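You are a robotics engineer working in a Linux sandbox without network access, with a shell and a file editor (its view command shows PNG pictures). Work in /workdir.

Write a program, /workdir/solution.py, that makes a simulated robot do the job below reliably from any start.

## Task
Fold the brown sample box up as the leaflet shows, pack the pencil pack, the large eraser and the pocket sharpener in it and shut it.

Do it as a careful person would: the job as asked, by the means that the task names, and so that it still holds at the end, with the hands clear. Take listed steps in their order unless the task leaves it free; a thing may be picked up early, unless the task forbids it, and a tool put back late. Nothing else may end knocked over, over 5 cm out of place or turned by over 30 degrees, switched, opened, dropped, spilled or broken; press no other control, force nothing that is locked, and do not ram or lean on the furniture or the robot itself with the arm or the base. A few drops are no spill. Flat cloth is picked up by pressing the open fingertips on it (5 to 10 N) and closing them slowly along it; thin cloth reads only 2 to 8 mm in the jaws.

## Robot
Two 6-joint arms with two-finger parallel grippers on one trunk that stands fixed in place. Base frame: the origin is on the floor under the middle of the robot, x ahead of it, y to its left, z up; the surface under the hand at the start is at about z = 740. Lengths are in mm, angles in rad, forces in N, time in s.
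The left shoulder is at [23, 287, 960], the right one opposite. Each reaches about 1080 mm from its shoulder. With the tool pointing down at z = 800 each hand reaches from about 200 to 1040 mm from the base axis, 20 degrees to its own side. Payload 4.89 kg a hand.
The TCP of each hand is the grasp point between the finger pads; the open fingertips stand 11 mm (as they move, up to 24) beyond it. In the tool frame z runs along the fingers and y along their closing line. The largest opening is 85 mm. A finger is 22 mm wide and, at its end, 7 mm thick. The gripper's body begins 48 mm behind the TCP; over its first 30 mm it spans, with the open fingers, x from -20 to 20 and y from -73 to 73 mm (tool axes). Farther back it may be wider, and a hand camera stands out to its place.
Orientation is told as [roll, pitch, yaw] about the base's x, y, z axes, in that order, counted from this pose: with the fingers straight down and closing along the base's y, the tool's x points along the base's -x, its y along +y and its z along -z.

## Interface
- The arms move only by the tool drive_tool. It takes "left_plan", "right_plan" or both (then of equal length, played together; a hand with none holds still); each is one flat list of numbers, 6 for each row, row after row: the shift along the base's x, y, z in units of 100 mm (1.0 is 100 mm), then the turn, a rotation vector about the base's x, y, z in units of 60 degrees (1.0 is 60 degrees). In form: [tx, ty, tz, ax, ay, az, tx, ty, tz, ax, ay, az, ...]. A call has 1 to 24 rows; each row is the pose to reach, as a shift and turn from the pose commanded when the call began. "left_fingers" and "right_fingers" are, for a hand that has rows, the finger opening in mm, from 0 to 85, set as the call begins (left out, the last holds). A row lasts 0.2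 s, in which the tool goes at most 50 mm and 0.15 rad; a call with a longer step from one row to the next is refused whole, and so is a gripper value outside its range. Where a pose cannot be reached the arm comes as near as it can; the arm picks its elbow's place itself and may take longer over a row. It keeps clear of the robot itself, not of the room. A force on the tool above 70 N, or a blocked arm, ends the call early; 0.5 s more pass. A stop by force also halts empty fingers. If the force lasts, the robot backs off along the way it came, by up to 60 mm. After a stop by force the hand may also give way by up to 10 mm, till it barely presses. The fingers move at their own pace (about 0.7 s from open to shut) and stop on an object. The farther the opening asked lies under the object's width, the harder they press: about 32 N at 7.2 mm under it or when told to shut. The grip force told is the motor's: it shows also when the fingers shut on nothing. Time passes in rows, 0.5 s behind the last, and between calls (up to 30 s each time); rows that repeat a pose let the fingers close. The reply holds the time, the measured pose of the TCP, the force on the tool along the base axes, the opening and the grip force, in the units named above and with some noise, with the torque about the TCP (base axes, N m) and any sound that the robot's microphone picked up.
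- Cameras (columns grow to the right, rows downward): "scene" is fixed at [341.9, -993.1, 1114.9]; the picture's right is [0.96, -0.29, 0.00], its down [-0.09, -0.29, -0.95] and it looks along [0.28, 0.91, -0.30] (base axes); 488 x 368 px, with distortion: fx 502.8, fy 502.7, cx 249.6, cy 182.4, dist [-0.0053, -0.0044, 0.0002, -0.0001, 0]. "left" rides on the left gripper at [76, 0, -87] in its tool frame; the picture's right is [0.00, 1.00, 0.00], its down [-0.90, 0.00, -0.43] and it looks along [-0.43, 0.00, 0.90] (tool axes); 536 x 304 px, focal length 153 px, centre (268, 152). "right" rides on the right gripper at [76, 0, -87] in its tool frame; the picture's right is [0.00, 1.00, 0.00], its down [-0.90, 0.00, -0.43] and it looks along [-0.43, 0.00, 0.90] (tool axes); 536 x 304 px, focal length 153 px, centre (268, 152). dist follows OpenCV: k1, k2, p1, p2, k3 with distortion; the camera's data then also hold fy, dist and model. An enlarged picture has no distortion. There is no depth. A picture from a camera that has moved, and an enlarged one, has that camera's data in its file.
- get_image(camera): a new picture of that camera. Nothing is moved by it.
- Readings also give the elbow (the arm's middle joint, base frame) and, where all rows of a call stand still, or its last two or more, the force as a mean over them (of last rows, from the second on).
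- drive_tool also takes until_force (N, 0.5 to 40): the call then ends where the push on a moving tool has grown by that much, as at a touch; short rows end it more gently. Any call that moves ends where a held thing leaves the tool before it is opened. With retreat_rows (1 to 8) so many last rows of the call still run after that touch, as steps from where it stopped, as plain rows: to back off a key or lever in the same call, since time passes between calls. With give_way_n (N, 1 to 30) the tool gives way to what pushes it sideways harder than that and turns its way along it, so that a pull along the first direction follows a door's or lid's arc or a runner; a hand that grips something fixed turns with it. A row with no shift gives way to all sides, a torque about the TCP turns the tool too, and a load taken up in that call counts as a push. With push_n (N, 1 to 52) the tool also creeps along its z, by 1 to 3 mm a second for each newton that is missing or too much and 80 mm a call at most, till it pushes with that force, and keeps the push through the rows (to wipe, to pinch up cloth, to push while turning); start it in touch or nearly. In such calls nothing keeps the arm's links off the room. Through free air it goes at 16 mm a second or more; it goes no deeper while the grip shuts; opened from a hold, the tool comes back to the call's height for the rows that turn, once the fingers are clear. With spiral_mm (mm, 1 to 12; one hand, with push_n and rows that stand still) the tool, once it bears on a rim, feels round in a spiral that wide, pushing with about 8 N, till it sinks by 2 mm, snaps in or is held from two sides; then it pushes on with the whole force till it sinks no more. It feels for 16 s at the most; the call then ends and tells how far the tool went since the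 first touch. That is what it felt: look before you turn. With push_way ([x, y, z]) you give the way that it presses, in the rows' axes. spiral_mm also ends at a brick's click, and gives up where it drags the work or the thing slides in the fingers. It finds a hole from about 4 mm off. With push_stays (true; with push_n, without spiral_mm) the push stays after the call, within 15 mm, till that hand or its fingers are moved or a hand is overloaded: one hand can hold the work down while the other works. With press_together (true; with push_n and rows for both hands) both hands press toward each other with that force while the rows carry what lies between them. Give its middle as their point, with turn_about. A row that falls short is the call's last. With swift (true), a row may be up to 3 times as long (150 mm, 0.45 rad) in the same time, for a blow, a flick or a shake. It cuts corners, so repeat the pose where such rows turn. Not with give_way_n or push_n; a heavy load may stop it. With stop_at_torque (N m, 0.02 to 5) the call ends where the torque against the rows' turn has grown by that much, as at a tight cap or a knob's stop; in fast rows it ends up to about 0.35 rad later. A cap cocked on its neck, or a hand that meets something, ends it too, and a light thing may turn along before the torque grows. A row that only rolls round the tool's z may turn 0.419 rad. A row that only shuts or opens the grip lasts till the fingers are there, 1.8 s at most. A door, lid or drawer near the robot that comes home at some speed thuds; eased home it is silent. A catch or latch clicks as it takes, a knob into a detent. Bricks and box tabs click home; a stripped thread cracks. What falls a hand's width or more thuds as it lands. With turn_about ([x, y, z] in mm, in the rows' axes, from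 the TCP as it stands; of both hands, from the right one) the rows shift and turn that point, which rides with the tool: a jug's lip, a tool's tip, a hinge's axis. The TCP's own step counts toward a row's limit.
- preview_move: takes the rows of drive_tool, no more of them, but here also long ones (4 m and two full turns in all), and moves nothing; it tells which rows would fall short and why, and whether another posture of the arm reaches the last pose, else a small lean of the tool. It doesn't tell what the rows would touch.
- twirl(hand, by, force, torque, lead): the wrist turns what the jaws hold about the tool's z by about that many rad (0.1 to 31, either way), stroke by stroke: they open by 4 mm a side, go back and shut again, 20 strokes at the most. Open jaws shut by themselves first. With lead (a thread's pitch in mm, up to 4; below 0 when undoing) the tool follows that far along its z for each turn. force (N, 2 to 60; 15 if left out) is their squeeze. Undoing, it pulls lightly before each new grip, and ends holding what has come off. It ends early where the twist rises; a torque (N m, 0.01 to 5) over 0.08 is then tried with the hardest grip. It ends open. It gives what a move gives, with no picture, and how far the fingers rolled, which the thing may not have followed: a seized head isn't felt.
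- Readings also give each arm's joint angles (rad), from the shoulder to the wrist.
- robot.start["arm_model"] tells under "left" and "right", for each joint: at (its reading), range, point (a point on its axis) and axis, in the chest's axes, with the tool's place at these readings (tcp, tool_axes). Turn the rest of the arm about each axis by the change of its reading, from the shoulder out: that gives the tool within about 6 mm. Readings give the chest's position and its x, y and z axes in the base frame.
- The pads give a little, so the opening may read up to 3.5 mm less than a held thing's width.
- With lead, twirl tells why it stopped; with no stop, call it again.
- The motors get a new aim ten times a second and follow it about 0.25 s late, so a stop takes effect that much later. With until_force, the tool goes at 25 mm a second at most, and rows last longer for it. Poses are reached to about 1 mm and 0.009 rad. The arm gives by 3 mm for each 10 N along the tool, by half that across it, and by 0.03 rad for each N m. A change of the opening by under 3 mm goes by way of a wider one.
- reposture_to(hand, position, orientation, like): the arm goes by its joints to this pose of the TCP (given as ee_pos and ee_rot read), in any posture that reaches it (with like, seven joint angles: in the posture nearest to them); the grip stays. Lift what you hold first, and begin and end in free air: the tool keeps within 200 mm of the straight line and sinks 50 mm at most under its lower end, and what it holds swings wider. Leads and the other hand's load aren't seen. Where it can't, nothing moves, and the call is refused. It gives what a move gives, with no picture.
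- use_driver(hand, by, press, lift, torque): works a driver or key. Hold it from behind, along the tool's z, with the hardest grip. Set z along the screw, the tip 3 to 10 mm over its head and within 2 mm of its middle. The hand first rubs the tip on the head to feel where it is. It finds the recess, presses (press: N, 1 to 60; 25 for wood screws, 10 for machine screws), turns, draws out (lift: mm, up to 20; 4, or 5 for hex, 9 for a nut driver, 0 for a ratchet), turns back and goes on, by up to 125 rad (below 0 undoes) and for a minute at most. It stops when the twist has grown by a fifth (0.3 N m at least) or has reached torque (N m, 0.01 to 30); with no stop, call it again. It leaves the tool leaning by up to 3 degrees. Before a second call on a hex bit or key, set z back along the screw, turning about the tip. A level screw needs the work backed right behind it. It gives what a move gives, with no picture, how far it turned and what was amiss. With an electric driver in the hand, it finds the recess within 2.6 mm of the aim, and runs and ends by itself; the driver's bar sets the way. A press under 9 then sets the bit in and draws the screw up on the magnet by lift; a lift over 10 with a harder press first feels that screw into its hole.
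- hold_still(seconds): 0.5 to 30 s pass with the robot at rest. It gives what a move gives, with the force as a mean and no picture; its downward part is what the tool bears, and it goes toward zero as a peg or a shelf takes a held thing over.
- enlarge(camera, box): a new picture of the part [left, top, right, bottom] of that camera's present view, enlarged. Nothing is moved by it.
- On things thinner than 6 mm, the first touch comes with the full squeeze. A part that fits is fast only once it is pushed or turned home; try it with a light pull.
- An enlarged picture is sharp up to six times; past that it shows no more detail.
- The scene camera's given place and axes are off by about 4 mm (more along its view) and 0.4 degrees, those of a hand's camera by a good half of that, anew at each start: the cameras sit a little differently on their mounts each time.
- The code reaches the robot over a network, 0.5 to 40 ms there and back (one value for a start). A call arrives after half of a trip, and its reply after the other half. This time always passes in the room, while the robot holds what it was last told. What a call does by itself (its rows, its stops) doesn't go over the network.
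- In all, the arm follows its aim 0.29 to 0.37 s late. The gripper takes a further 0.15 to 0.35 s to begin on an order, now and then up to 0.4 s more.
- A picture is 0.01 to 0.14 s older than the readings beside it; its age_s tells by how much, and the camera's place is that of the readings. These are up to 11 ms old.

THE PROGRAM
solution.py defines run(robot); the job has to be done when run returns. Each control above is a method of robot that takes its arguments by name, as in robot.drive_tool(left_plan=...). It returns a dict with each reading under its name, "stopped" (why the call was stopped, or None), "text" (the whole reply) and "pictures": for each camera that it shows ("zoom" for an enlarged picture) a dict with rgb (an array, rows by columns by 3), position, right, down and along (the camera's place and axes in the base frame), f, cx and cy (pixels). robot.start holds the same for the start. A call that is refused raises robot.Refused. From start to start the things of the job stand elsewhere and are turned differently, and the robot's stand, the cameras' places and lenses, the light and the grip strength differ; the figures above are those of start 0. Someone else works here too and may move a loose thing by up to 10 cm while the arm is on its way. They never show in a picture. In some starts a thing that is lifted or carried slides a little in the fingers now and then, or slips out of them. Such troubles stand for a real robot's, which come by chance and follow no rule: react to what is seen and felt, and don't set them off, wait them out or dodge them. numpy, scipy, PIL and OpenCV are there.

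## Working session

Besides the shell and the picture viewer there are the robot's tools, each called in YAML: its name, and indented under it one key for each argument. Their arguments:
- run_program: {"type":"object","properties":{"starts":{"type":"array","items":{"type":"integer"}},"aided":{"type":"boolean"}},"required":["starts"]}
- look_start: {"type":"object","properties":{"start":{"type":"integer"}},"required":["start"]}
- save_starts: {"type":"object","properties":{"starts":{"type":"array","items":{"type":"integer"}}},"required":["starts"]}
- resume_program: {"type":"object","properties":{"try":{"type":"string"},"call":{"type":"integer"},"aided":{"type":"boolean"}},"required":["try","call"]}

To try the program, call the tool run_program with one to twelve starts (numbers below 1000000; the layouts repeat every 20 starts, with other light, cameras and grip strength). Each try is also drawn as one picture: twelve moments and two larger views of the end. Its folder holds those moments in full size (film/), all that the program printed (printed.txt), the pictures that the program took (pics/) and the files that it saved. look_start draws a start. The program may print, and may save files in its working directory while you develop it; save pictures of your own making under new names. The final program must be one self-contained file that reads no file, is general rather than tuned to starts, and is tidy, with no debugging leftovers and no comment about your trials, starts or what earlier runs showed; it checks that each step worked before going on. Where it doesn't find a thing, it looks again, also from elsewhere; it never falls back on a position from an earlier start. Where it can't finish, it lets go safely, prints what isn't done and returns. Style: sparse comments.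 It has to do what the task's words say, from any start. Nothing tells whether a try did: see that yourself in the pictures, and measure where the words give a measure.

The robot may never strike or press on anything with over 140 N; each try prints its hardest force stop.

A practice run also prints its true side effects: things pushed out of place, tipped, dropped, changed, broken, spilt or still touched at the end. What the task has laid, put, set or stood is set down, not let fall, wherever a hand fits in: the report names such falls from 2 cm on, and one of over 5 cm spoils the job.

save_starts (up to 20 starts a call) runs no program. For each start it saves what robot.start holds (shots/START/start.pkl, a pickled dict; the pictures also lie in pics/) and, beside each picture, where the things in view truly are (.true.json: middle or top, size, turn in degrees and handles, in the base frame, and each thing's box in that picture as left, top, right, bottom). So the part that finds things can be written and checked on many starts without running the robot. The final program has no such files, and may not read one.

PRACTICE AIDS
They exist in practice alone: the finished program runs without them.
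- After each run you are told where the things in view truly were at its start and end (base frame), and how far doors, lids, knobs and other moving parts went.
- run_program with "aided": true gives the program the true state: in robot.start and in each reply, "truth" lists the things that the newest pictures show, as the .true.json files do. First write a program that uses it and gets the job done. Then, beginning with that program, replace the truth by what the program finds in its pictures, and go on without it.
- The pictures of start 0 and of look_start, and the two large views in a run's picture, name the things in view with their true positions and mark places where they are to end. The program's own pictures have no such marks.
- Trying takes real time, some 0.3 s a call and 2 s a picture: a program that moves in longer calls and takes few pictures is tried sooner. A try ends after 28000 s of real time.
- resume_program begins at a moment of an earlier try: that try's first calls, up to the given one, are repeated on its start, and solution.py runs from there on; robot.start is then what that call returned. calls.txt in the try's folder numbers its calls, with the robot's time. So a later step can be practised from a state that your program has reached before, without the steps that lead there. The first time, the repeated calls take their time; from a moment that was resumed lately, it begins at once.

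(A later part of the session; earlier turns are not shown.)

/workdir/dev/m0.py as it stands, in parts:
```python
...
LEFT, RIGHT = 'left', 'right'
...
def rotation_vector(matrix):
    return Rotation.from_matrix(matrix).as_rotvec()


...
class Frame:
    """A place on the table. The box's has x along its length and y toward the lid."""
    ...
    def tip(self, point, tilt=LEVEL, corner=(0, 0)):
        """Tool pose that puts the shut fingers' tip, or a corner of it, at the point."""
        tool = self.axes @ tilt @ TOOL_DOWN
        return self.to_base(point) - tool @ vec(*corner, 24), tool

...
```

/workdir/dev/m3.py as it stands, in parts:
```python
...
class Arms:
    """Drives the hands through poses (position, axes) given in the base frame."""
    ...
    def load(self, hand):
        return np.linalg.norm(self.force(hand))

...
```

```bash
        self.arms.go(LEFT, self.box.tip((0, 330, 270)))
        self.pin(RIGHT, (0, 197, CARD), rot_x(38), 35, (0, HALF_TIP), slack=10, loose=['floor'])
        for sx in (1, -1):
            def fold():
                self.arms.go(LEFT, self.box.tip((110 * sx, 290, 150)))
                flank = self.raise_edge(LEFT, (LID_X * sx, 210), (sx, 0), FLAP, LEVEL)
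                self.overfold(LEFT, flank, FLAP, 158, 28, 6)
                self.arms.go(LEFT, self.box.tip((110 * sx, 290, 150)))
            self.fold_until(LEFT, ('wing', sx), 91, 80, fold)

        def fold_flap():
            # The flap stays springy: its push against the front wall is what keeps the lid shut.
            flank = self.raise_edge(LEFT, (0, FLAP_Y), (0, 1), FLAP, CAMERA_OUT[LEFT], newtons=18)
            self.overfold(LEFT, flank, FLAP, 106, 28, 3)
        self.fold_until(LEFT, 'flap', 56, 40, fold_flap, ['flap'])
        self.unpin(RIGHT)
        self.to_lookout(RIGHT)
        self.look(LEFT, ['back'])

E
cat > dev/m5.py <<'E'
    # ------------------------------------------------------------ packing

    def base_at(self, x, y):
        """Height of what a thing lying there rests on: the box's floor, its lid or the table."""
        along, across, _ = self.box.from_base((x, y, TABLE))
        if abs(along) > SIDE_X or not -WALL_Y < across < FLAP_Y:
            return 0.0
        return CARD + max(across - WALL_Y, 0) * np.tan(np.radians(self.folds['back']))

    def spot(self, hand, name, near):
        """The thing as this hand's camera sees it close to where it should be, or None."""
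        view = self.picture(hand, near.corners(35))
        return find_block(view, name, near.frame.origin, 0.5 * near.size[0] + 40, self.base_at, tumbled=True)

    def search(self, hand, name):
        """Looks for the thing in the present view, then from the lookouts, then with the other cameras."""
        for camera, spot in ((hand, None), (hand, 0), (hand, 1), (other(hand), 0), ('scene', None), (hand, 2)):
            if spot is not None:
                self.to_lookout(camera, spot)
            block = find_block(self.picture(camera), name, self.box.origin, 850, self.base_at, tumbled=True)
            if block:
                return block
        raise Stuck(f'the {name} is not found')

    def choose_grip(self, hand, name, block):
        """(frame with x along the jaws' faces, width, shift along the thing) with the most room around."""
        card = self.card()
        obstacles = [a + (b - a) * share for slab in slabs_of(card)
                     for a, b in zip(slab, np.roll(slab, 1, 0)) for share in np.linspace(0, 1, 12)]
        for neighbour in (thing for key, thing in self.things.items() if thing and key != name):
            corners = neighbour.corners()[1::2][[0, 1, 3, 2]]
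            obstacles += [a + (b - a) * share for a, b in zip(corners, np.roll(corners, 1, 0))
                          for share in np.linspace(0, 1, 12)]
        length, width, _ = block.size
        usual, options = (-20 if hand == LEFT else 20), []
        grips = [(0, width, 0)] + [(0, width, side * min(length / 2 - 14, 20)) for side in (-1, 1)]
        for quarter, span, along in grips + [(90, length, 0)] * (length < 70):
            yaw = usual + wrap(block.frame.yaw + quarter - usual, 180)
            frame = Frame(*block.frame.to_base((along, 0, 0))[:2], yaw)
            x, y, z = (frame.from_base(obstacles) - (block.base + 2) * UP).T
            wide = span / 2 + 7 + np.interp(z, (5, 9, 35, 45, 58, 75), (7, 12, 13, 27, 39, 45))
            room = np.maximum(np.abs(x) - np.interp(z, (35, 75), (11, 18)), np.abs(y) - wide)[z > 2]
            options.append((min(room.min(), 5) - 0.05 * abs(along) - 0.02 * quarter, frame, span))
        return max(options, key=lambda option: option[0])[1:]

    def pick(self, hand, name):
        """Grips the thing and lifts it a little. Returns the thing as it lay and the grip's frame and width."""
        arms, block = self.arms, self.things[name]
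        for _ in range(6):
            block = block or self.search(hand, name)
            frame, width = self.choose_grip(hand, name, block)
            arms.lift(hand, 150)
            arms.arrive(hand, frame.tip((0, 0, 190)), frame.tip((0, 0, 135)), fingers=85, wait=1)
            block = self.spot(hand, name, block)
            if not block:
                continue
            frame, width = self.choose_grip(hand, name, block)
            arms.arrive(hand, frame.tip((0, 0, 125)), fingers=width + 14)
            arms.go(hand, frame.tip((0, 0, block.base + 70)), step=15, wait=1, until_force=6)
            again = self.spot(hand, name, block)
            if again and again.distance(block) > 6:
                block = again
                continue
            low = block.base + 2.5 + tip_reach(width) - 24
            arms.go(hand, frame.tip((0, 0, low)), step=5, until_force=6)
            if frame.tip_of(arms.pose(hand))[2] < low + 6:
                arms.go(hand, fingers=0, wait=5)
                arms.go(hand, frame.tip((0, 0, low + 14)), step=5, wait=1)
                if abs(arms.opening(hand) - width + 1.5) < 5:
                    return block, frame, width
                arms.go(hand, frame.tip((0, 0, low + 1)), step=5)
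                arms.go(hand, fingers=min(width + 14, 85), wait=4)
            arms.go(hand, frame.tip((0, 0, 135)), step=15)
        raise Stuck(f'the {name} cannot be gripped')

    def carry(self, hand, name, goal):
        """Takes the thing to its place in the box and sets it down, unless it slips on the way."""
        arms = self.arms
        block, grip, width = self.pick(hand, name)
        offset, turned = grip.from_base(block.frame.origin), block.frame.yaw - grip.yaw
        offset[1] = 0
        usual = -60 if hand == LEFT else 20
        yaw = usual + wrap(self.box.yaw + goal[2] - turned - usual, 180)

        def over_goal():
            return Frame(*(self.box.to_base((*goal[:2], 0)) - rot_z(yaw) @ offset)[:2], yaw)

        def held():
            return arms.opening(hand) > width - 7

        hang = 2.5 + tip_reach(width) - 24
        high = hang + max(self.card()[:, 2].max() - TABLE + 15 if hand == LEFT else 0, 68)
        for frame, height in ((grip, high), (over_goal(), high), (over_goal(), hang + 45)):
            arms.go(hand, frame.tip((0, 0, height)), step=20, wait=1)
            if not held():
                return
        now = over_goal()
        expected = Block(*now.to_base(offset)[:2], yaw + turned, block.size, 45)
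        seen = find_block(self.picture(hand, expected.corners(25)), name, expected.frame.origin, 60, lambda x, y: 45)
        if seen and abs(now.from_base(seen.frame.origin)[1]) < 6:
            offset[0] = np.clip(now.from_base(seen.frame.origin)[0], offset[0] - 25, offset[0] + 25)
        arms.go(hand, over_goal().tip((0, 0, hang + 40)))
        arms.go(hand, over_goal().tip((0, 0, hang + CARD - 4)), step=4, until_force=4)
        arms.go(hand, fingers=width + 10, wait=4)

    def inside(self, block):
        """Whether it lies on the floor, out of the way of the lid's wings and flap."""
        corners = self.box.from_base(block.corners())
        return np.abs(corners[:, 0]).max() < 106 and -66 < corners[:, 1].min() and corners[:, 1].max() < 76

    def pack(self, name, hand, goal):
        for _ in range(5):
            self.carry(hand, name, goal)
            arms, size = self.arms, THINGS[name][1]
            arms.shift(hand, 40 * UP, step=10)
            arms.lift(hand, 160)
            arms.go(hand, fingers=85, wait=2)
            expected = Block(*self.box.to_base((*goal[:2], 0))[:2], self.box.yaw + goal[2], size, CARD)
            block = self.spot(hand, name, expected) or self.search(hand, name)
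            self.things[name] = block
            self.look(hand, ['back'])
            if self.inside(block):
                return
        raise Stuck(f'the {name} is not in its place')

    # ------------------------------------------------------------ shutting

    def shut(self):
        arms = self.arms

        def pusher(y, z, lean):
            return self.box.tip((0, y, z), rot_x(-lean) @ CAMERA_OUT[LEFT], (-HALF_FINGER, 0))

        def tucker(y, z):
            return self.box.tip((0, y, z), CAMERA_OUT[RIGHT], (-HALF_FINGER, 0))

        def under_end(back):
            cos, sin = cos_sin(20)
            return pusher(*(lid_point(back, 0, LID + CARD / 2) - 18 * vec(sin, cos)), 20)

        arms.together({hand: [arms.aim[hand]] for hand in HANDS}, fingers=0, wait=3)
        self.pin(RIGHT, (0, -77.5, 51), rot_x(60), 18, (0, -HALF_TIP), slack=4, loose=['back'])
        back = self.folds['back']
        place, axes = under_end(back)
        behind = place + self.box.axes @ vec(0, 20, 0)
        arms.arrive(LEFT, (behind + self.box.axes @ vec(0, 30, 110), axes), (behind, axes))
        arms.go(LEFT, *map(under_end, np.linspace(back, 70, 6)), step=12)
        for back, lid, along, lean in ((80, 0, 120, 20), (88, 2, 100, 20), (90, 10, 90, 20), (90, 20, 80, 20),
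                                       (90, 32, 70, 15), (90, 45, 60, 10), (90, 55, 50, 5), (90, 65, 42, 0)):
            if not arms.go(LEFT, pusher(*lid_point(back, lid, along), lean), step=8) or arms.load(LEFT) > 25:
                raise Stuck('the lid catches on the box')

        place, axes = arms.aim[RIGHT]
        arms.go(RIGHT, (place + 10 * UP, axes), self.box.tip((0, -125, 65), rot_x(60)), tucker(-125, 80), tucker(-102, 82))
        arms.go(RIGHT, *[tucker(y, z) for y, z in ((-92, 72), (-85, 65), (-77, 60), (-70, 56.5))], step=4)
        for lid, gap in ((69, 0), (73, -1), (76, -2), (79, -2)):
            arms.go(LEFT, pusher(*lid_point(90, lid, 42, gap), 0), step=4)
        arms.go(RIGHT, tucker(-80, 58), tucker(-110, 75), step=5)
        arms.go(LEFT, *[pusher(*lid_point(90, lid, 42, -1.5), 0) for lid in (83, 87)], step=3)

        arms.go(RIGHT, tucker(-63, 80))
        arms.go(RIGHT, tucker(-63, 44), step=4, until_force=12)
        arms.press(RIGHT, -UP, 30, most=3)
        arms.lift(LEFT, 130)
        arms.rest(4)
        self.unpin(RIGHT)
        self.to_lookout(RIGHT)
        self.folds.update(back=90, lid=90, flap=90)
        if not self.shows(self.look(LEFT), 'lid', 90):
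            raise Stuck('the lid does not stay shut')

    def let_go(self):
        for hand in HANDS:
            self.arms.lift(hand, 200)


def run(robot):
    job = Job(robot)
    steps = [('finding the box', job.find_box),
             ('folding the sides', job.fold_sides),
             ('folding the ears', job.fold_ears),
             ('folding and locking the front wall', job.fold_front),
             ('folding the back wall', job.fold_back),
             ("folding the lid's wings and flap", job.fold_lid),
             ('packing the pencil pack', lambda: job.pack('pencil pack', RIGHT, (0, 42, 0))),
             ('packing the eraser', lambda: job.pack('eraser', LEFT, (-45, -22, 90))),
             ('packing the sharpener', lambda: job.pack('sharpener', LEFT, (45, -22, 90))),
             ('shutting the lid', job.shut)]
    for number, (_, step) in enumerate(steps):
        try:
            step()
        except (Stuck, robot.Refused) as trouble:
            print(f'Stopped: {trouble}. Not done:', '; '.join(name for name, _ in steps[number:]))
            break
    job.let_go()
E
cat > dev/dbg.py <<'E'


# ================= development only
import sys, pickle, traceback
LOG=open('log.txt','w'); LOOKS=[]; NCALL=[0]; JOB=[None]; LASTT=[[]]
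def log(*a): print(*a,file=LOG,flush=True)
def fm(v,d=1): return ','.join(f'{x:.{d}f}' for x in v)
def _T(rep): return {t['name'].replace('brown sample box ',''):t for t in rep.get('truth',[]) or []}
def _short(n): return ''.join(w[0] for w in n.split()) if n!='lid' else n
_prev={}
def _angs(rep,full=False):
    T=_T(rep); out=[]; J=JOB[0]; b=T.get('brown sample box')
    if b and J and J.box:
        t=np.arcsin(np.clip((b['centre'][2]-741.4)/81.6,0,1)) if b['tilt']>2 else 0
        c=vec(*b['centre'])-rot_z(b['yaw'])@vec(0,81.6*(1-np.cos(t)),0)
        d=J.box.from_base(c); out.append(f"B{d[0]:+.1f},{d[1]:+.1f},{wrap(b['yaw']-J.box.yaw,180):+.1f}"+(f"/{b['tilt']}" if b['tilt'] else ''))
    for n,t in sorted(T.items()):
        if 'now' in t and (abs(t['now']-_prev.get(n,0))>1.2 or (full and abs(t['now'])>1)):
            out.append(f"{_short(n)}={t['now']:.0f}"); _prev[n]=t['now']
    return ' '.join(out)
def _where():
    f=sys._getframe(2); names=[]
    while f:
        if f.f_code.co_name not in ('go','together','shift','call','__getattr__','<lambda>','run','<module>','take','w','_together','_look','fold_until','step_w') and f.f_code.co_filename==_where.__code__.co_filename: names.append(f'{f.f_code.co_name}:{f.f_lineno}')
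        f=f.f_back
    return '<'.join(names[:2])
class Spy:
    def __init__(s,r): s._r=r; s.start=r.start; s.Refused=r.Refused
    def __getattr__(s,k):
        def call(**a):
            NCALL[0]+=1; rep=getattr(s._r,k)(**a); LASTT[0]=rep; return rep
        return call
_tg=Arms.together
def _together(s,ways,*a,**k):
    r=_tg(s,ways,*a,**k); J=JOB[0]; F=J.box or Frame(0,0,0); L=s.reading
    hs=[h for h in HANDS if h in ways or s.load(h)>3]
    log(f"#{NCALL[0]} t{L['time']:.0f}",_where(),'STOP' if L['stopped'] else '',*[f"{h[0].upper() if h in ways else h[0]}({fm(F.tip_of(s.pose(h)))})F({fm(s.force(h)@F.axes,0)})"+(f"w{s.opening(h):.1f}" if 3<s.opening(h)<84 else '') for h in hs],_angs(L),
        *[l[:60] for l in L['text'].split('\n') if not l.startswith(('left','right','time','chest','stopped'))],(str(L['stopped'])[:50] if L['stopped'] and 'until_force' not in k else ''))
    return r
Arms.together=_together
_pic=Job.picture
def _picture(s,camera,points=None):
    v=_pic(s,camera,points); rep=LASTT[0]
    LOOKS.append(dict(call=NCALL[0],where=_where(),camera=camera,pic=dict(rep['pictures']['zoom']),mount=v.mount,tint=v.tint,folds=dict(s.folds),box=s.box and (s.box.x,s.box.y,s.box.yaw),truth=rep.get('truth'),
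        poses={h:(s.arms.pose(h),s.arms.opening(h)) for h in HANDS}))
    return v
Job.picture=_picture
_fb=fit_box
def fit_box(views,frame,folds,loose=(),calibrate=()):
    r=_fb(views,frame,folds,loose,calibrate); d=frame.from_base(r[0].origin)
    log(f'   fit #{NCALL[0]} share {r[2]:.2f} moved {d[0]:.1f},{d[1]:.1f},{r[0].yaw-frame.yaw:.1f}',{k:round(r[1][k],1) for k in loose}); return r
_lk=Job.look
def _look(s,hand,loose=()):
    v=_lk(s,hand,loose); log('   look',hand,_angs(LASTT[0],True)); return v
Job.look=_look
_fs=fold_seen
def fold_seen(view,frame,folds,name,angles):
    r=_fs(view,frame,folds,name,angles); log('   seen',name,r); return r
_fk=find_block
def find_block(view,name,*a,**k):
    b=_fk(view,name,*a,**k); t=[t for n,t in _T(LASTT[0]).items() if n.endswith(name)]
    log('   block',name,view.camera,b and (fm(JOB[0].box.from_base(b.frame.origin)[:2]),round(b.frame.yaw),b.size,round(b.base)),('err '+fm(b.frame.from_base(t[0]['centre']))+f" {wrap(t[0]['yaw']-b.frame.yaw,180):.0f}") if t and b else (t and t[0]['centre'])); return b
def _state(J):
    bl=lambda b: b and (b.frame.x,b.frame.y,b.frame.yaw,b.size,b.base)
    return dict(box=J.box and (J.box.x,J.box.y,J.box.yaw),folds=J.folds,mounts=J.mounts,tints=J.tints,things={k:bl(b) for k,b in J.things.items()},aim=J.arms.aim,
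        lens={k:{n:(x if n!='rgb' else x.shape) for n,x in p.items()} for k,p in START[0]['pictures'].items()},first=J.first_poses,call=NCALL[0])
START=[None]; STEPN=[0]; DEPTH=[0]
def _stepwrap(name):
    f=getattr(Job,name)
    def step_w(s,*a,**k):
        if DEPTH[0]: return f(s,*a,**k)
        STEPN[0]+=1
        if STEPN[0]<FROM: return
        if STEPN[0]>UPTO: raise Stuck('dev stop')
        pickle.dump(_state(s),open(f'state{STEPN[0]}.pkl','wb')); log(f'=== step {STEPN[0]} {name} {a[:1]} call {NCALL[0]}')
        DEPTH[0]+=1
        try: return f(s,*a,**k)
        except Exception as e:
            log('FAIL',repr(e)); log(traceback.format_exc()[-700:]); raise
        finally: DEPTH[0]-=1; pickle.dump(LOOKS,open('looks.pkl','wb'))
    setattr(Job,name,step_w)
for _n in ('find_box','fold_sides','fold_ears','fold_front','fold_back','fold_lid','pack','shut'): _stepwrap(_n)
_init=Job.__init__
def _jinit(s,robot):
    JOB[0]=s; s.box=None
    if STATE:
        S=pickle.loads(STATE); robot.start=dict(robot.start,pictures={k:dict(p,rgb=np.zeros(p['rgb'],np.uint8)) for k,p in S['lens'].items()})
    START[0]=robot.start; _init(s,robot)
    if STATE:
        s.box=Frame(*S['box']); s.folds=S['folds']; s.mounts=S['mounts']; s.tints=S['tints']; s.arms.aim=S['aim']; s.first_poses=S['first']; NCALL[0]=S['call']
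        s.things={k:b and Block(*b) for k,b in S['things'].items()}
Job.__init__=_jinit
_run=run
def run(robot):
    _run(Spy(robot)); log('END',_angs(LASTT[0],True))
E
cat > dev/B <<'E'
#!/usr/bin/env python3
"""B [upto] | B run step [upto] | B final"""
import sys,glob,pickle
src=''.join(open(f'/workdir/dev/m{i}.py').read() for i in range(6)); a=sys.argv[1:]
if a!=['final']:
    state,frm,upto=None,0,99
    if len(a)==1: upto=int(a[0])
    if len(a)>=2:
        d=glob.glob(f'/workdir/runs/{a[0]}*')[0]; frm=int(a[1]); state=open(f'{d}/state{frm}.pkl','rb').read(); upto=int(a[2]) if len(a)>2 else 99
        print(d,'call',pickle.loads(state)['call'])
    src+=open('/workdir/dev/dbg.py').read()+f'\nFROM,UPTO,STATE={frm},{upto},{state!r}\n'
compile(src,'s','exec'); open('/workdir/solution.py','w').write(src)
E
chmod +x dev/B; dev/B; python3 -m pyflakes solution.py 2>/dev/null | head; wc -l solution.py
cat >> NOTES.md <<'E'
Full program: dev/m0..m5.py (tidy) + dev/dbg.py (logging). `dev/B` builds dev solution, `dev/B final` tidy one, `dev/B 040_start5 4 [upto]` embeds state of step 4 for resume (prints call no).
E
```

```text
1222 solution.py
```

run_program:
  starts: [5,6,4,7]
  aided: true

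```text
start 5: the program ran to its end; ended at 196 s after 99 calls; force stops 0; side effects: none; picture: runs/040_start5/film.png
truly, at the start (base frame, mm): brown sample box middle [582.0, -106.0, 741.0], turned -2.0 degrees; pencil pack middle [663.0, -465.0, 748.0], turned 130.0 degrees; brown sample box inside top [582.0, -104.0, 743.0], turned -2.0 degrees; large eraser middle [676.0, 293.0, 748.0], turned -175.0 degrees; pocket sharpener middle [885.0, 298.0, 749.0], turned 27.0 degrees; brown sample box lid flap middle [592.0, 196.0, 741.0], turned to 0.0 degrees (shut 90.0, open 0.0); brown sample box lid middle [588.0, 100.0, 741.0], turned to 0.0 degrees (shut 90.0, open 0.0); brown sample box right lid wing middle [716.0, 99.0, 741.0], turned to 0.0 degrees (shut 90.0, open 0.0); brown sample box back wall middle [585.0, 0.0, 741.0], turned to -0.0 degrees (shut 90.0, open 0.0); brown sample box left lid wing middle [461.0, 108.0, 741.0], turned to 0.0 degrees (shut 90.0, open 0.0); brown sample box inner wall middle [576.0, -266.0, 741.0], turned to -0.0 degrees (shut 90.0, open 0.0); brown sample box right back ear middle [723.0, -5.0, 741.0], turned to 0.0 degrees (shut 90.0, open 0.0); brown sample box right front ear middle [716.0, -218.0, 741.0], turned to -0.0 degrees (shut 90.0, open 0.0); brown sample box wall top middle [577.0, -239.0, 741.0], turned to -0.0 degrees (shut 90.0, open 0.0); brown sample box front wall middle [578.0, -211.0, 741.0], turned to -0.0 degrees (shut 90.0, open 0.0); brown sample box right side middle [720.0, -110.0, 741.0], turned to 0.0 degrees (shut 90.0, open 0.0)
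truly, at the end (base frame, mm): brown sample box middle [582.0, -105.0, 741.0], turned -2.0 degrees; pencil pack middle [663.0, -465.0, 748.0], turned 130.0 degrees; brown sample box inside top [582.0, -103.0, 743.0], turned -2.0 degrees; large eraser middle [676.0, 293.0, 748.0], turned -175.0 degrees; pocket sharpener middle [885.0, 298.0, 749.0], turned 27.0 degrees; brown sample box right back ear middle [677.0, -30.0, 771.0], turned to 91.5 degrees (shut 90.0, open 0.0); brown sample box left back ear middle [478.0, -26.0, 777.0], turned to 93.4 degrees (shut 90.0, open 0.0); brown sample box back wall middle [585.0, 1.0, 742.0], turned to 0.0 degrees (shut 90.0, open 0.0); brown sample box right side middle [701.0, -108.0, 765.0], turned to 77.9 degrees (shut 90.0, open 0.0); brown sample box left side middle [454.0, -102.0, 761.0], turned to 54.1 degrees (shut 90.0, open 0.0); brown sample box front wall middle [579.0, -211.0, 742.0], turned to 0.1 degrees (shut 90.0, open 0.0); brown sample box lid middle [588.0, 101.0, 742.0], turned to -0.0 degrees (shut 90.0, open 0.0); brown sample box right front ear middle [701.0, -215.0, 764.0], turned to -5.9 degrees (shut 90.0, open 0.0); brown sample box wall top middle [579.0, -238.0, 742.0], turned to -0.0 degrees (shut 90.0, open 0.0); brown sample box left front ear middle [449.0, -209.0, 759.0], turned to -5.7 degrees (shut 90.0, open 0.0); brown sample box right lid wing middle [716.0, 101.0, 742.0], turned to 0.0 degrees (shut 90.0, open 0.0)
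truly, parts that move: brown sample box lid flap turns from 90 (shut) to 0 (open) degrees: 0 at the start, 0 to 0 on the way, 0 at the end; brown sample box lid turns from 90 (shut) to 0 (open) degrees: 0 at the start, -0.1 to 0 on the way, -0 at the end; brown sample box right lid wing turns from 90 (shut) to 0 (open) degrees: 0 at the start, 0 to 0 on the way, 0 at the end; brown sample box back wall turns from 90 (shut) to 0 (open) degrees: -0 at the start, -0 to 0.1 on the way, 0 at the end; brown sample box left lid wing turns from 90 (shut) to 0 (open) degrees: 0 at the start, 0 to 0 on the way, 0 at the end; brown sample box inner wall turns from 90 (shut) to 0 (open) degrees: -0 at the start, -0 to -0 on the way, -0 at the end; brown sample box right back ear turns from 90 (shut) to 0 (open) degrees: 0 at the start, -19.8 to 158 on the way, 91.5 at the end; brown sample box right front ear turns from 90 (shut) to 0 (open) degrees: -0 at the start, -19.8 to -0 on the way, -5.9 at the end
Stopped: the fold ('ear', -1, -1) does not stay. Not done: folding the ears; folding and locking the front wall; folding the back wall; folding the lid's wings and flap; packing the pencil pack; packing the eraser; packing the sharpener; shutting the lid

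start 6: the program ran to its end; ended at 193 s after 96 calls; force stops 0; side effects: none; picture: runs/040_start6/film.png
truly, at the start (base frame, mm): brown sample box middle [465.0, 18.0, 741.0], turned -13.0 degrees; pencil pack middle [594.0, -262.0, 748.0], turned 8.0 degrees; brown sample box inside top [465.0, 19.0, 743.0], turned -13.0 degrees; large eraser middle [379.0, 391.0, 748.0], turned 76.0 degrees; pocket sharpener middle [645.0, 411.0, 749.0], turned -29.0 degrees; brown sample box right front ear middle [575.0, -118.0, 741.0], turned to -0.0 degrees (shut 90.0, open 0.0); brown sample box right side middle [600.0, -14.0, 741.0], turned to 0.0 degrees (shut 90.0, open 0.0); brown sample box front wall middle [441.0, -86.0, 741.0], turned to -0.0 degrees (shut 90.0, open 0.0); brown sample box lid flap middle [533.0, 312.0, 741.0], turned to 0.0 degrees (shut 90.0, open 0.0); brown sample box wall top middle [435.0, -112.0, 741.0], turned to -0.0 degrees (shut 90.0, open 0.0); brown sample box inner wall middle [429.0, -138.0, 741.0], turned to -0.0 degrees (shut 90.0, open 0.0); brown sample box right back ear middle [623.0, 89.0, 741.0], turned to 0.0 degrees (shut 90.0, open 0.0); brown sample box lid middle [512.0, 218.0, 741.0], turned to 0.0 degrees (shut 90.0, open 0.0); brown sample box left lid wing middle [388.0, 250.0, 741.0], turned to 0.0 degrees (shut 90.0, open 0.0); brown sample box back wall middle [489.0, 121.0, 741.0], turned to -0.0 degrees (shut 90.0, open 0.0); brown sample box left front ear middle [306.0, -56.0, 741.0], turned to -0.0 degrees (shut 90.0, open 0.0)
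truly, at the end (base frame, mm): brown sample box middle [471.0, 20.0, 742.0], turned -11.0 degrees; pencil pack middle [594.0, -262.0, 748.0], turned 8.0 degrees; brown sample box inside top [472.0, 21.0, 743.0], turned -11.0 degrees; large eraser middle [379.0, 391.0, 748.0], turned 76.0 degrees; pocket sharpener middle [645.0, 411.0, 749.0], turned -29.0 degrees; brown sample box right back ear middle [576.0, 78.0, 770.0], turned to 91.5 degrees (shut 90.0, open 0.0); brown sample box left back ear middle [380.0, 116.0, 777.0], turned to 91.6 degrees (shut 90.0, open 0.0); brown sample box back wall middle [491.0, 123.0, 742.0], turned to 0.1 degrees (shut 90.0, open 0.0); brown sample box right side middle [588.0, -3.0, 765.0], turned to 79.0 degrees (shut 90.0, open 0.0); brown sample box left side middle [344.0, 44.0, 760.0], turned to 50.8 degrees (shut 90.0, open 0.0); brown sample box front wall middle [451.0, -84.0, 742.0], turned to 0.4 degrees (shut 90.0, open 0.0); brown sample box lid middle [510.0, 222.0, 742.0], turned to -0.1 degrees (shut 90.0, open 0.0); brown sample box right front ear middle [571.0, -109.0, 764.0], turned to -8.0 degrees (shut 90.0, open 0.0); brown sample box wall top middle [446.0, -111.0, 742.0], turned to -0.0 degrees (shut 90.0, open 0.0); brown sample box left front ear middle [322.0, -61.0, 759.0], turned to -5.0 degrees (shut 90.0, open 0.0); brown sample box left lid wing middle [385.0, 249.0, 742.0], turned to 0.0 degrees (shut 90.0, open 0.0)
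truly, parts that move: brown sample box right front ear turns from 90 (shut) to 0 (open) degrees: -0 at the start, -22.6 to -0 on the way, -8 at the end; brown sample box right side turns from 90 (shut) to 0 (open) degrees: 0 at the start, 0 to 144.3 on the way, 79 at the end; brown sample box front wall turns from 90 (shut) to 0 (open) degrees: -0 at the start, -0 to 0.4 on the way, 0.4 at the end; brown sample box lid flap turns from 90 (shut) to 0 (open) degrees: 0 at the start, 0 to 0 on the way, 0 at the end; brown sample box wall top turns from 90 (shut) to 0 (open) degrees: -0 at the start, -0 to -0 on the way, -0 at the end; brown sample box inner wall turns from 90 (shut) to 0 (open) degrees: -0 at the start, -0 to -0 on the way, -0 at the end; brown sample box right back ear turns from 90 (shut) to 0 (open) degrees: 0 at the start, -22.6 to 158.7 on the way, 91.5 at the end; brown sample box lid turns from 90 (shut) to 0 (open) degrees: 0 at the start, -0.2 to 0 on the way, -0.1 at the end
Stopped: the fold ('ear', -1, -1) does not stay. Not done: folding the ears; folding and locking the front wall; folding the back wall; folding the lid's wings and flap; packing the pencil pack; packing the eraser; packing the sharpener; shutting the lid

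start 4: the program ran to its end; ended at 270 s after 151 calls; force stops 0; side effects: none; picture: runs/040_start4/film.png
truly, at the start (base frame, mm): brown sample box middle [650.0, -115.0, 741.0], turned 36.0 degrees; pencil pack middle [646.0, -436.0, 748.0], turned -131.0 degrees; brown sample box inside top [649.0, -113.0, 743.0], turned 36.0 degrees; large eraser middle [559.0, 291.0, 748.0], turned -149.0 degrees; pocket sharpener middle [851.0, 256.0, 749.0], turned -124.0 degrees; brown sample box left front ear middle [601.0, -283.0, 741.0], turned to -0.0 degrees (shut 90.0, open 0.0); brown sample box left side middle [538.0, -196.0, 741.0], turned to 0.0 degrees (shut 90.0, open 0.0); brown sample box front wall middle [712.0, -201.0, 741.0], turned to -0.0 degrees (shut 90.0, open 0.0); brown sample box wall top middle [728.0, -223.0, 741.0], turned to -0.0 degrees (shut 90.0, open 0.0); brown sample box inner wall middle [744.0, -244.0, 741.0], turned to -0.0 degrees (shut 90.0, open 0.0); brown sample box right lid wing middle [631.0, 130.0, 741.0], turned to 0.0 degrees (shut 90.0, open 0.0); brown sample box left back ear middle [477.0, -111.0, 741.0], turned to 0.0 degrees (shut 90.0, open 0.0); brown sample box back wall middle [588.0, -29.0, 741.0], turned to -0.0 degrees (shut 90.0, open 0.0); brown sample box right back ear middle [700.0, 51.0, 741.0], turned to 0.0 degrees (shut 90.0, open 0.0); brown sample box lid middle [529.0, 52.0, 741.0], turned to -0.0 degrees (shut 90.0, open 0.0); brown sample box lid flap middle [473.0, 130.0, 741.0], turned to 0.0 degrees (shut 90.0, open 0.0)
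truly, at the end (base frame, mm): brown sample box middle [668.0, -141.0, 741.0], turned 34.0 degrees; pencil pack middle [646.0, -436.0, 748.0], turned -131.0 degrees; brown sample box inside top [667.0, -140.0, 743.0], turned 34.0 degrees; large eraser middle [559.0, 291.0, 748.0], turned -149.0 degrees; pocket sharpener middle [851.0, 256.0, 749.0], turned -124.0 degrees; brown sample box left back ear middle [551.0, -126.0, 767.0], turned to 91.6 degrees (shut 90.0, open 0.0); brown sample box back wall middle [609.0, -53.0, 742.0], turned to 0.0 degrees (shut 90.0, open 0.0); brown sample box inner wall middle [718.0, -216.0, 795.0], turned to 73.0 degrees (shut 90.0, open 0.0); brown sample box left side middle [572.0, -206.0, 766.0], turned to 85.5 degrees (shut 90.0, open 0.0); brown sample box right back ear middle [700.0, -27.0, 768.0], turned to 91.2 degrees (shut 90.0, open 0.0); brown sample box wall top middle [730.0, -234.0, 783.0], turned to 32.0 degrees (shut 90.0, open 0.0); brown sample box lid middle [554.0, 30.0, 742.0], turned to -0.0 degrees (shut 90.0, open 0.0); brown sample box right front ear middle [785.0, -159.0, 768.0], turned to 88.4 degrees (shut 90.0, open 0.0); brown sample box front wall middle [722.0, -222.0, 761.0], turned to 52.3 degrees (shut 90.0, open 0.0); brown sample box right side middle [765.0, -77.0, 766.0], turned to 84.2 degrees (shut 90.0, open 0.0); brown sample box left lid wing middle [446.0, -38.0, 742.0], turned to 0.0 degrees (shut 90.0, open 0.0)
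truly, parts that move: brown sample box left front ear turns from 90 (shut) to 0 (open) degrees: -0 at the start, -26.8 to 157.6 on the way, 90 at the end; brown sample box left side turns from 90 (shut) to 0 (open) degrees: 0 at the start, 0 to 145.8 on the way, 85.5 at the end; brown sample box front wall turns from 90 (shut) to 0 (open) degrees: -0 at the start, -0.3 to 90.7 on the way, 52.3 at the end; brown sample box wall top turns from 90 (shut) to 0 (open) degrees: -0 at the start, -0 to 59 on the way, 32 at the end; brown sample box inner wall turns from 90 (shut) to 0 (open) degrees: -0 at the start, -0 to 124.8 on the way, 73 at the end; brown sample box right lid wing turns from 90 (shut) to 0 (open) degrees: 0 at the start, 0 to 0 on the way, 0 at the end; brown sample box left back ear turns from 90 (shut) to 0 (open) degrees: 0 at the start, -26.7 to 158.4 on the way, 91.6 at the end; brown sample box back wall turns from 90 (shut) to 0 (open) degrees: -0 at the start, -0 to 0.4 on the way, 0 at the end
Stopped: the left hand cannot reach its place. Not done: folding and locking the front wall; folding the back wall; folding the lid's wings and flap; packing the pencil pack; packing the eraser; packing the sharpener; shutting the lid

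start 7: the program ran to its end; ended at 33 s after 23 calls; force stops 0; side effects: none; picture: runs/040_start7/film.png
truly, at the start (base frame, mm): brown sample box middle [725.0, -123.0, 741.0], turned 5.0 degrees; pencil pack middle [653.0, -441.0, 748.0], turned 50.0 degrees; brown sample box inside top [725.0, -121.0, 743.0], turned 5.0 degrees; large eraser middle [688.0, 312.0, 748.0], turned -36.0 degrees; pocket sharpener middle [793.0, 320.0, 749.0], turned -4.0 degrees; brown sample box lid flap middle [699.0, 179.0, 741.0], turned to 0.0 degrees (shut 90.0, open 0.0); brown sample box left front ear middle [597.0, -242.0, 741.0], turned to -0.0 degrees (shut 90.0, open 0.0); brown sample box front wall middle [735.0, -228.0, 741.0], turned to -0.0 degrees (shut 90.0, open 0.0); brown sample box wall top middle [737.0, -255.0, 741.0], turned to -0.0 degrees (shut 90.0, open 0.0); brown sample box inner wall middle [740.0, -282.0, 741.0], turned to -0.0 degrees (shut 90.0, open 0.0); brown sample box left side middle [588.0, -135.0, 741.0], turned to 0.0 degrees (shut 90.0, open 0.0); brown sample box lid middle [707.0, 83.0, 741.0], turned to 0.0 degrees (shut 90.0, open 0.0); brown sample box left lid wing middle [579.0, 75.0, 741.0], turned to 0.0 degrees (shut 90.0, open 0.0); brown sample box right lid wing middle [834.0, 97.0, 741.0], turned to 0.0 degrees (shut 90.0, open 0.0); brown sample box left back ear middle [579.0, -30.0, 741.0], turned to 0.0 degrees (shut 90.0, open 0.0); brown sample box right front ear middle [872.0, -217.0, 741.0], turned to -0.0 degrees (shut 90.0, open 0.0)
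truly, at the end (base frame, mm): brown sample box middle [724.0, -123.0, 741.0], turned 5.0 degrees; pencil pack middle [653.0, -441.0, 748.0], turned 50.0 degrees; brown sample box inside top [724.0, -121.0, 743.0], turned 5.0 degrees; large eraser middle [688.0, 312.0, 748.0], turned -36.0 degrees; pocket sharpener middle [793.0, 320.0, 749.0], turned -4.0 degrees; brown sample box right back ear middle [853.0, -6.0, 742.0], turned to 0.0 degrees (shut 90.0, open 0.0); brown sample box right side middle [862.0, -111.0, 742.0], turned to 0.0 degrees (shut 90.0, open 0.0); leaflet middle [1036.0, -10.0, 873.0], turned -96.0 degrees; brown sample box right lid wing middle [834.0, 97.0, 741.0], turned to 0.0 degrees (shut 90.0, open 0.0); brown sample box back wall middle [715.0, -17.0, 741.0], turned to -0.0 degrees (shut 90.0, open 0.0); brown sample box front wall middle [734.0, -228.0, 742.0], turned to 0.0 degrees (shut 90.0, open 0.0); brown sample box wall top middle [736.0, -255.0, 742.0], turned to -0.0 degrees (shut 90.0, open 0.0); brown sample box lid middle [706.0, 83.0, 741.0], turned to 0.0 degrees (shut 90.0, open 0.0); brown sample box right front ear middle [871.0, -218.0, 742.0], turned to 0.0 degrees (shut 90.0, open 0.0); brown sample box inner wall middle [739.0, -282.0, 742.0], turned to -0.0 degrees (shut 90.0, open 0.0); brown sample box left side middle [587.0, -135.0, 742.0], turned to 0.0 degrees (shut 90.0, open 0.0)
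truly, parts that move: brown sample box lid flap turns from 90 (shut) to 0 (open) degrees: 0 at the start, 0 to 0 on the way, 0 at the end; brown sample box left front ear turns from 90 (shut) to 0 (open) degrees: -0 at the start, -0 to -0 on the way, 0 at the end; brown sample box front wall turns from 90 (shut) to 0 (open) degrees: -0 at the start, -0 to -0 on the way, 0 at the end; brown sample box wall top turns from 90 (shut) to 0 (open) degrees: -0 at the start, -0 to -0 on the way, -0 at the end; brown sample box inner wall turns from 90 (shut) to 0 (open) degrees: -0 at the start, -0 to -0 on the way, -0 at the end; brown sample box left side turns from 90 (shut) to 0 (open) degrees: 0 at the start, 0 to 0 on the way, 0 at the end; brown sample box lid turns from 90 (shut) to 0 (open) degrees: 0 at the start, 0 to 0 on the way, 0 at the end; brown sample box left lid wing turns from 90 (shut) to 0 (open) degrees: 0 at the start, 0 to 0 on the way, 0 at the end
Stopped: the left hand cannot reach its place. Not done: folding the sides; folding the ears; folding and locking the front wall; folding the back wall; folding the lid's wings and flap; packing the pencil pack; packing the eraser; packing the sharpener; shutting the lid
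```

```bash
cd /workdir; cut -c1-130 runs/040_start5/log.txt | sed -n '1,14p;40,100p'; echo; grep -B6 FAIL runs/040_start7/log.txt | cut -c1-150
```

```text
=== step 1 find_box () call 0
#1 t2 calibrate:660<find_box:646  L(-0.9,238.3,268.8)F(1,-1,0) R(0.0,-129.2,268.2)F(0,1,0) B+7.0,-0.6,+1.0 
#4 t5 calibrate:660<find_box:646  L(0.2,189.9,270.6)F(-0,0,1) R(-0.6,-70.5,270.0)F(-0,0,-0) B+7.0,-0.6,+1.0 
   fit #6 share 1.00 moved 5.4,-1.0,0.8 {}
   block pencil pack left ('96.1,-359.0', 129, (195, 47, 17), 0) err 2.7,-2.5,8.0 1
   block eraser left ('83.7,403.2', 8, (68, 31, 17), 0) err -3.2,-0.0,8.0 -3
   block sharpener left None [885.0, 298.0, 749.0]
   block sharpener right None [885.0, 298.0, 749.0]
   block sharpener left None [885.0, 298.0, 749.0]
   block sharpener right None [885.0, 298.0, 749.0]
   block sharpener scene None [885.0, 298.0, 749.0]
   block sharpener right ('292.0,427.4', 29, (48, 32, 18), 0) err -8.6,-8.7,9.0 -2
#7 t9 calibrate:671<find_box:646  L(-1.2,242.0,270.4)F(-0,-0,1) R(-6.7,-129.3,271.4)F(-0,0,1) B+1.7,+0.3,+0.2 
=== step 2 fold_sides () call 7
   seen ('side', 1) [80, 90]
#32 t54 fold:761<fold_sides:766  L(-131.3,149.2,126.3)F(-0,0,0) r(0.4,-16.4,3.9)F(-3,2,32) B+1.1,+0.5,-0.1 
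#33 t56 arrive:524<raise_edge:712  L(-162.4,17.0,32.2)F(0,-0,0) r(0.4,-16.4,3.9)F(-4,-0,31) B+1.1,+0.5,-0.1 
#34 t57 raise_edge:713<fold:762  L(-174.8,16.4,6.1)F(0,-0,-0) r(0.4,-16.4,3.9)F(-3,1,31) B+1.1,+0.5,-0.1 
#35 t58 raise_edge:714<fold:762  L(-175.0,15.4,-2.2)F(0,-0,-0) r(0.4,-16.4,3.9)F(-3,-0,32) B+1.1,+0.5,-0.1 
#36 t59 raise_edge:719<fold:762  L(-174.2,15.4,-0.4)F(-1,0,-0) r(0.4,-16.4,3.9)F(-4,1,32) B+1.1,+0.5,-0.1 
#37 t61 raise_edge:721<fold:762  L(-171.8,15.9,0.0)F(-4,1,0) r(0.5,-16.4,3.9)F(-4,1,31) B+1.1,+0.5,-0.1 
#38 t62 press:540<raise_edge:722  L(-171.7,15.9,0.0)F(-9,0,1) r(0.6,-16.4,3.9)F(-3,1,31) B+1.1,+0.5,-0.1 
#39 t63 press:540<raise_edge:722  L(-170.9,16.1,-0.1)F(-13,3,5) r(1.2,-16.6,3.9)F(-1,1,30) B+2.1,+0.5,-0.1 
#40 t65 raise_edge:728<fold:762  L(-152.1,15.9,38.9)F(-11,5,9) r(0.8,-16.9,4.0)F(2,1,30) B+1.7,-0.5,-0.1 ls=54 
#41 t67 raise_edge:730<fold:762  L(-173.4,15.6,2.4)F(-0,-1,-0) r(0.8,-16.9,4.0)F(2,-1,31) B+1.7,-0.5,-0.1 ls=23 
#42 t70 overfold:743<fold:763  L(-98.4,14.7,21.1)F(-16,4,16) r(0.8,-16.9,4.0)F(2,0,29) B+1.7,-0.5,-0.1 lbe=-16 lfe=-16 ls=143 
#44 t79 overfold:745<fold:763  L(-146.2,15.5,89.0)F(-0,1,-1) r(1.0,-17.0,4.0)F(3,0,30) B+1.7,-0.5,-0.1 ls=87 
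#45 t80 fold:764<fold_sides:766  L(-128.2,130.0,129.6)F(-0,1,-0) r(1.0,-17.0,4.0)F(2,-0,30) B+1.7,-0.5,-0.1 
#46 t82 to_lookout:616<look:621  L(1.3,240.1,268.4)F(-0,1,0) r(1.0,-17.0,4.0)F(1,-1,30) B+1.7,-0.5,-0.1 
   fit #47 share 0.73 moved 0.7,-0.4,-0.1 {}
   look left B+1.0,-0.1,+0.0 lbe=-17 lfe=-17 ls=87 rbe=-6 rfe=-6 rs=84
   seen ('side', -1) [80, 90]
=== step 3 fold_ears () call 47
#48 t84 arrive:524<fold:775  L(-141.4,116.7,68.6)F(-0,-1,1) r(0.3,-16.6,4.0)F(2,-0,30) B+1.0,-0.1,+0.0 
#49 t88 fold:776<fold_ear:786  L(-90.4,46.4,18.3)F(-0,1,-0) r(0.2,-16.6,4.0)F(1,-1,30) B+1.0,-0.1,+0.0 lbe=161 ls=82 
#51 t95 fold:778<fold_ear:786  L(-83.2,100.1,90.7)F(0,0,0) r(0.2,-16.6,4.0)F(2,-0,30) B+1.0,-0.1,+0.0 lbe=94 
#52 t96 lift:549<to_lookout:612  L(-83.3,100.4,106.1)F(1,0,-0) r(0.2,-16.6,4.0)F(2,-1,30) B+1.0,-0.1,+0.0 
#53 t98 to_lookout:616<look:621  L(-0.1,240.9,270.4)F(-0,-0,-0) r(0.2,-16.6,4.0)F(2,0,30) B+1.0,-0.1,+0.0 
   fit #54 share 0.81 moved 0.7,-0.5,0.1 {}
   look left B+0.3,+0.4,-0.1 lbe=94 lfe=-17 ls=82 rbe=-6 rfe=-6 rs=84
   seen ('ear', -1, 1) [30, 40, 50, 60, 70, 80, 90, 100, 110]
#55 t101 arrive:524<fold:775  L(142.9,114.6,68.2)F(1,-0,0) r(-0.6,-16.1,4.0)F(2,-0,30) B+0.3,+0.4,-0.1 
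#56 t105 fold:776<fold_ear:786  L(90.2,47.5,18.4)F(-1,1,0) r(-0.6,-16.2,4.0)F(2,1,31) B+0.3,+0.4,-0.1 rbe=158 rs=78 
#58 t112 fold:778<fold_ear:786  L(81.8,99.5,89.6)F(1,1,-0) r(-0.6,-16.2,4.0)F(1,0,30) B+0.3,+0.4,-0.1 rbe=92 
#59 t113 lift:549<to_lookout:612  L(82.0,99.6,106.5)F(0,-0,-1) r(-0.6,-16.1,4.0)F(2,-1,30) B+0.3,+0.4,-0.1 
#60 t115 to_lookout:616<look:621  L(-1.0,238.0,269.9)F(0,-0,0) r(-0.6,-16.2,4.0)F(2,-1,30) B+0.3,+0.4,-0.1 
   fit #61 share 0.82 moved 0.3,0.2,0.1 {}
   look left B-0.1,+0.2,-0.2 lbe=93 lfe=-17 ls=82 rbe=92 rfe=-6 rs=78
   seen ('ear', 1, 1) [50, 60, 70, 80, 90, 100, 110]
#62 t117 lift:549<unpin:700  R(-2.7,-16.0,110.1)F(-0,0,-0) B-1.1,+0.1,-0.2 
#63 t118 lift:549<to_lookout:612  R(-2.5,-15.9,110.1)F(0,1,-0) B-1.1,+0.1,-0.2 
#64 t120 to_lookout:616<fold_ears:792  R(0.2,-129.5,271.5)F(-0,-0,0) B-1.1,+0.1,-0.2 
#65 t122 arrive:524<pin:681  L(2.3,36.4,62.3)F(0,0,0) B-1.1,+0.1,-0.2 
#66 t126 pin:682<fold_ears:793 STOP L(0.3,35.6,5.4)F(0,1,1) B-1.1,+0.1,-0.2 
#67 t126 press:540<pin:685  L(0.7,35.5,4.6)F(-2,0,8) B-1.1,+0.1,-0.2 
#68 t128 press:540<pin:685  L(0.7,35.4,4.2)F(-2,0,19) B-1.1,+0.1,-0.2 
#69 t128 press:540<pin:685  L(0.6,35.6,3.8)F(-2,0,22) B-1.1,+0.1,-0.2 
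#70 t130 to_lookout:616<look:621  l(0.6,35.6,3.8)F(-1,1,22) R(-0.3,-129.6,271.5)F(-1,1,1) B-1.1,+0.1,-0.2 
   fit #71 share 0.82 moved -0.5,-0.4,-0.1 {}
   look right B-0.6,+0.6,-0.1 lbe=93 lfe=-17 ls=82 rbe=92 rfe=-6 rs=78
#72 t132 arrive:524<fold:775  l(1.0,36.0,3.8)F(-1,-0,22) R(-142.4,-117.0,72.2)F(-0,-1,-1) B-0.6,+0.6,-0.1 
#73 t136 fold:776<fold_ear:786  l(1.3,36.6,3.8)F(-1,3,22) R(-89.1,-47.4,18.5)F(-0,0,-1) B-0.6,+1.6,+0.9 lfe=-6 ls=56 
#75 t142 fold:778<fold_ear:786  l(1.3,36.5,3.8)F(-1,1,22) R(-82.3,-98.9,91.3)F(1,-1,-0) B-0.6,+1.6,+0.9 
#76 t144 fold:782<fold_ear:786  l(1.3,36.5,3.8)F(-2,2,22) R(-147.8,-39.7,71.2)F(-0,0,0) B-0.6,+1.6,+0.9 
#77 t147 fold:783<fold_ear:786  l(1.4,36.5,3.8)F(-2,3,23) R(-124.8,-38.5,24.1)F(0,-0,-0) B-0.6,+1.6,+0.9 lfe=-4 ls=43 
#78 t148 fold:784<fold_ear:786  l(1.4,36.4,3.8)F(-2,0,22) R(-129.5,-110.9,109.2)F(0,-1,1) B-0.6,+1.6,+0.9 lfe=-6 ls=56 
#79 t150 to_lookout:616<look:621  l(1.4,36.5,3.8)F(-3,1,22) R(0.5,-129.0,269.3)F(-0,-0,0) B-0.6,+1.6,+0.9 
   fit #80 share 0.70 moved 0.0,0.2,0.3 {}
   look right B-0.6,+1.4,+0.6 lbe=93 lfe=-6 ls=56 rbe=92 rfe=-6 rs=78
   seen ('ear', -1, -1) [0]
#81 t153 arrive:524<fold:775  l(1.6,36.3,3.8)F(-3,-0,22) R(-143.1,-116.0,69.8)F(-0,0,-0) B-0.6,+1.4,+0.6 
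#82 t157 fold:776<fold_ear:786  l(1.6,36.3,3.8)F(-2,0,22) R(-89.7,-48.0,18.6)F(-1,0,0) B-0.6,+1.4,+0.6 ls=54 
#84 t163 fold:778<fold_ear:786  l(1.6,36.2,3.8)F(-2,0,23) R(-82.4,-98.8,90.6)F(-0,-0,-1) B-0.6,+1.4,-0.4 
#85 t166 fold:782<fold_ear:786  l(1.4,36.3,3.9)F(-2,1,22) R(-148.3,-40.2,69.4)F(-1,1,-0) B-0.6,+1.4,-0.4 
#86 t169 fold:783<fold_ear:786  l(1.4,36.3,3.9)F(-2,1,22) R(-125.7,-39.2,24.5)F(1,-1,0) B-0.6,+1.4,-0.4 lfe=-4 ls=43 

   fit #17 share 1.00 moved -0.1,0.7,0.0 {}
   look left B-0.5,-0.3,-0.1
#18 t26 fold:761<fold_sides:766  L(129.1,148.7,129.3)F(-1,1,-0) r(0.9,-15.6,3.9)F(-2,2,35) B-0.5,-0.3,-0.1 
#19 t27 arrive:524<raise_edge:712  L(142.6,90.6,112.8)F(-0,0,1) r(0.9,-15.7,3.9)F(-2,1,34) B-0.5,-0.3,-0.1 
#20 t28 arrive:524<raise_edge:712  L(142.5,86.2,106.8)F(1,0,0) r(0.9,-15.6,3.9)F(-1,-0,33) B-0.5,-0.3,-0.1 
#21 t29 arrive:524<raise_edge:712  L(141.9,83.2,101.1)F(1,1,0) r(0.9,-15.6,3.9)F(-2,1,33) B-0.5,-0.3,-0.1 
FAIL Stuck('the left hand cannot reach its place')
```

```bash
cd /workdir; grep -B14 FAIL runs/040_start4/log.txt | cut -c1-170; cat runs/040_start7/calls.txt | tail -6 | cut -c1-200; cat > dev/x.py <<'E'
def run(robot):
    A=Arms(robot); F=Frame(724,-123,5)
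    print(robot.start['text'])
    for h,p in ((LEFT,(162,15,30)),(LEFT,(177,60,0)),(LEFT,(142,115,18))):
        q,Q=F.tip(p); a,R=A.aim[h]
        print(p,robot.preview_move(**{h+'_plan':[*map(float,(q-a)/100),*map(float,rotation_vector(Q@R.T)/(np.pi/3))]})['text'])
    m=robot.start.get('arm_model'); print(m and m['left'])
E
cat dev/m0.py dev/m3.py dev/x.py > solution.py; python3 -c "
import pickle; s=pickle.load(open('shots/7/start.pkl','rb')); print(s['arm_model']['left'])"
```

```text
#136 t250 fold_front:833  l(26.0,53.4,5.2)F(0,-2,31) R(24.0,-63.6,9.8)F(1,10,0) B-1.3,-0.6,-0.6 wt=55 
#137 t251 fold_front:833  l(26.2,52.7,5.1)F(1,-6,30) R(23.7,-65.0,9.9)F(1,15,0) B-1.3,-0.6,-0.6 iw=122 wt=57 
#138 t253 fold_front:834  l(26.2,52.4,5.1)F(1,-5,31) R(24.9,-63.1,9.1)F(-1,4,1) B-1.3,-0.6,-0.6 iw=121 
#139 t254 press:540<fold_front:835  l(26.2,52.5,5.1)F(0,-5,30) R(25.2,-63.8,8.4)F(-0,6,1) B-1.3,-0.6,-0.6 
#140 t255 press:540<fold_front:835  l(26.2,52.5,5.1)F(0,-6,30) R(25.2,-64.1,8.4)F(1,9,2) B-1.3,-0.6,-0.6 
#141 t256 fold_front:836  l(26.2,52.4,5.1)F(-0,-5,31) R(25.4,-64.4,3.9)F(1,8,3) B-1.3,-0.6,-0.6 wt=59 
#142 t257 press:540<fold_front:837  l(26.2,52.4,5.1)F(0,-6,30) R(25.4,-64.3,3.4)F(-2,9,10) B-1.3,-0.6,-0.6 
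#143 t258 press:540<fold_front:837  l(26.2,52.4,5.1)F(1,-6,30) R(25.4,-64.6,3.5)F(-5,5,17) B-1.3,-0.6,-0.6 
#144 t259 press:540<fold_front:837  l(26.3,52.5,5.1)F(0,-6,30) R(25.4,-64.6,3.5)F(-1,3,19) B-1.3,-0.6,-0.6 
#145 t260 press:540<fold_front:837  l(26.2,52.6,5.1)F(1,-6,29) R(25.4,-64.6,3.4)F(-2,5,25) B-1.3,-0.6,-0.6 
#146 t263 lift:549<unpin:700  L(25.4,54.8,110.1)F(1,1,0) r(25.5,-64.6,3.4)F(-4,4,25) B-0.5,-1.2,-0.6 
#147 t265 arrive:524<lock_tabs:857  L(-41.0,58.0,122.7)F(1,0,0) r(25.5,-64.8,3.4)F(-3,5,24) B-0.5,-1.2,-0.6 
#148 t266 arrive:524<lock_tabs:857  L(-40.9,58.0,122.7)F(0,-0,-0) r(25.5,-64.8,3.4)F(-3,4,25) B-0.5,-1.2,-0.6 
#149 t267 arrive:524<lock_tabs:857  L(-40.9,58.0,122.8)F(-0,1,0) r(25.5,-64.8,3.4)F(-3,5,24) B-0.5,-1.2,-0.6 
FAIL Stuck('the left hand cannot reach its place')
18 26.2 s drive_tool
19 27.4 s drive_tool
20 28.3 s drive_tool
21 29.1 s drive_tool
22 30.4 s drive_tool
23 32.5 s drive_tool
{'at': [0.06458, 0.41783, 0.0, 1.50081, 1.91864, 1.57045, 0.06458], 'range': [[-2.96706, 2.96706], [-1.65806, 1.95477], [0.0, 0.0], [0.03491, 2.86234], [-1.15192, 4.76475], [-2.96706, 2.96706], [-3.05433, 3.05433]], 'point': [[60.0, 420.0, 0.0], [51.1, 282.3, 0.0], [51.1, 282.3, 0.0], [231.7, 401.9, 388.4], [599.4, 378.1, 254.8], [591.2, 251.4, 254.8], [691.0, 244.9, 154.8]], 'axis': [[0.0, 0.0, -1.0], [0.0646, 0.9979, 0.0], [0.0, 0.0, 0.0], [0.0646, 0.9979, 0.0], [-0.0646, -0.9979, 0.0], [0.9979, -0.0646, 0.0], [0.0, 0.0003, 1.0]], 'slides': [False, False, False, False, False, False, False], 'tcp': [691.0, 244.8, 12.8], 'tool_axes': [[-1.0, 0.0, 0.0], [0.0, 1.0, -0.0003], [0.0, -0.0003, -1.0]]}
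```

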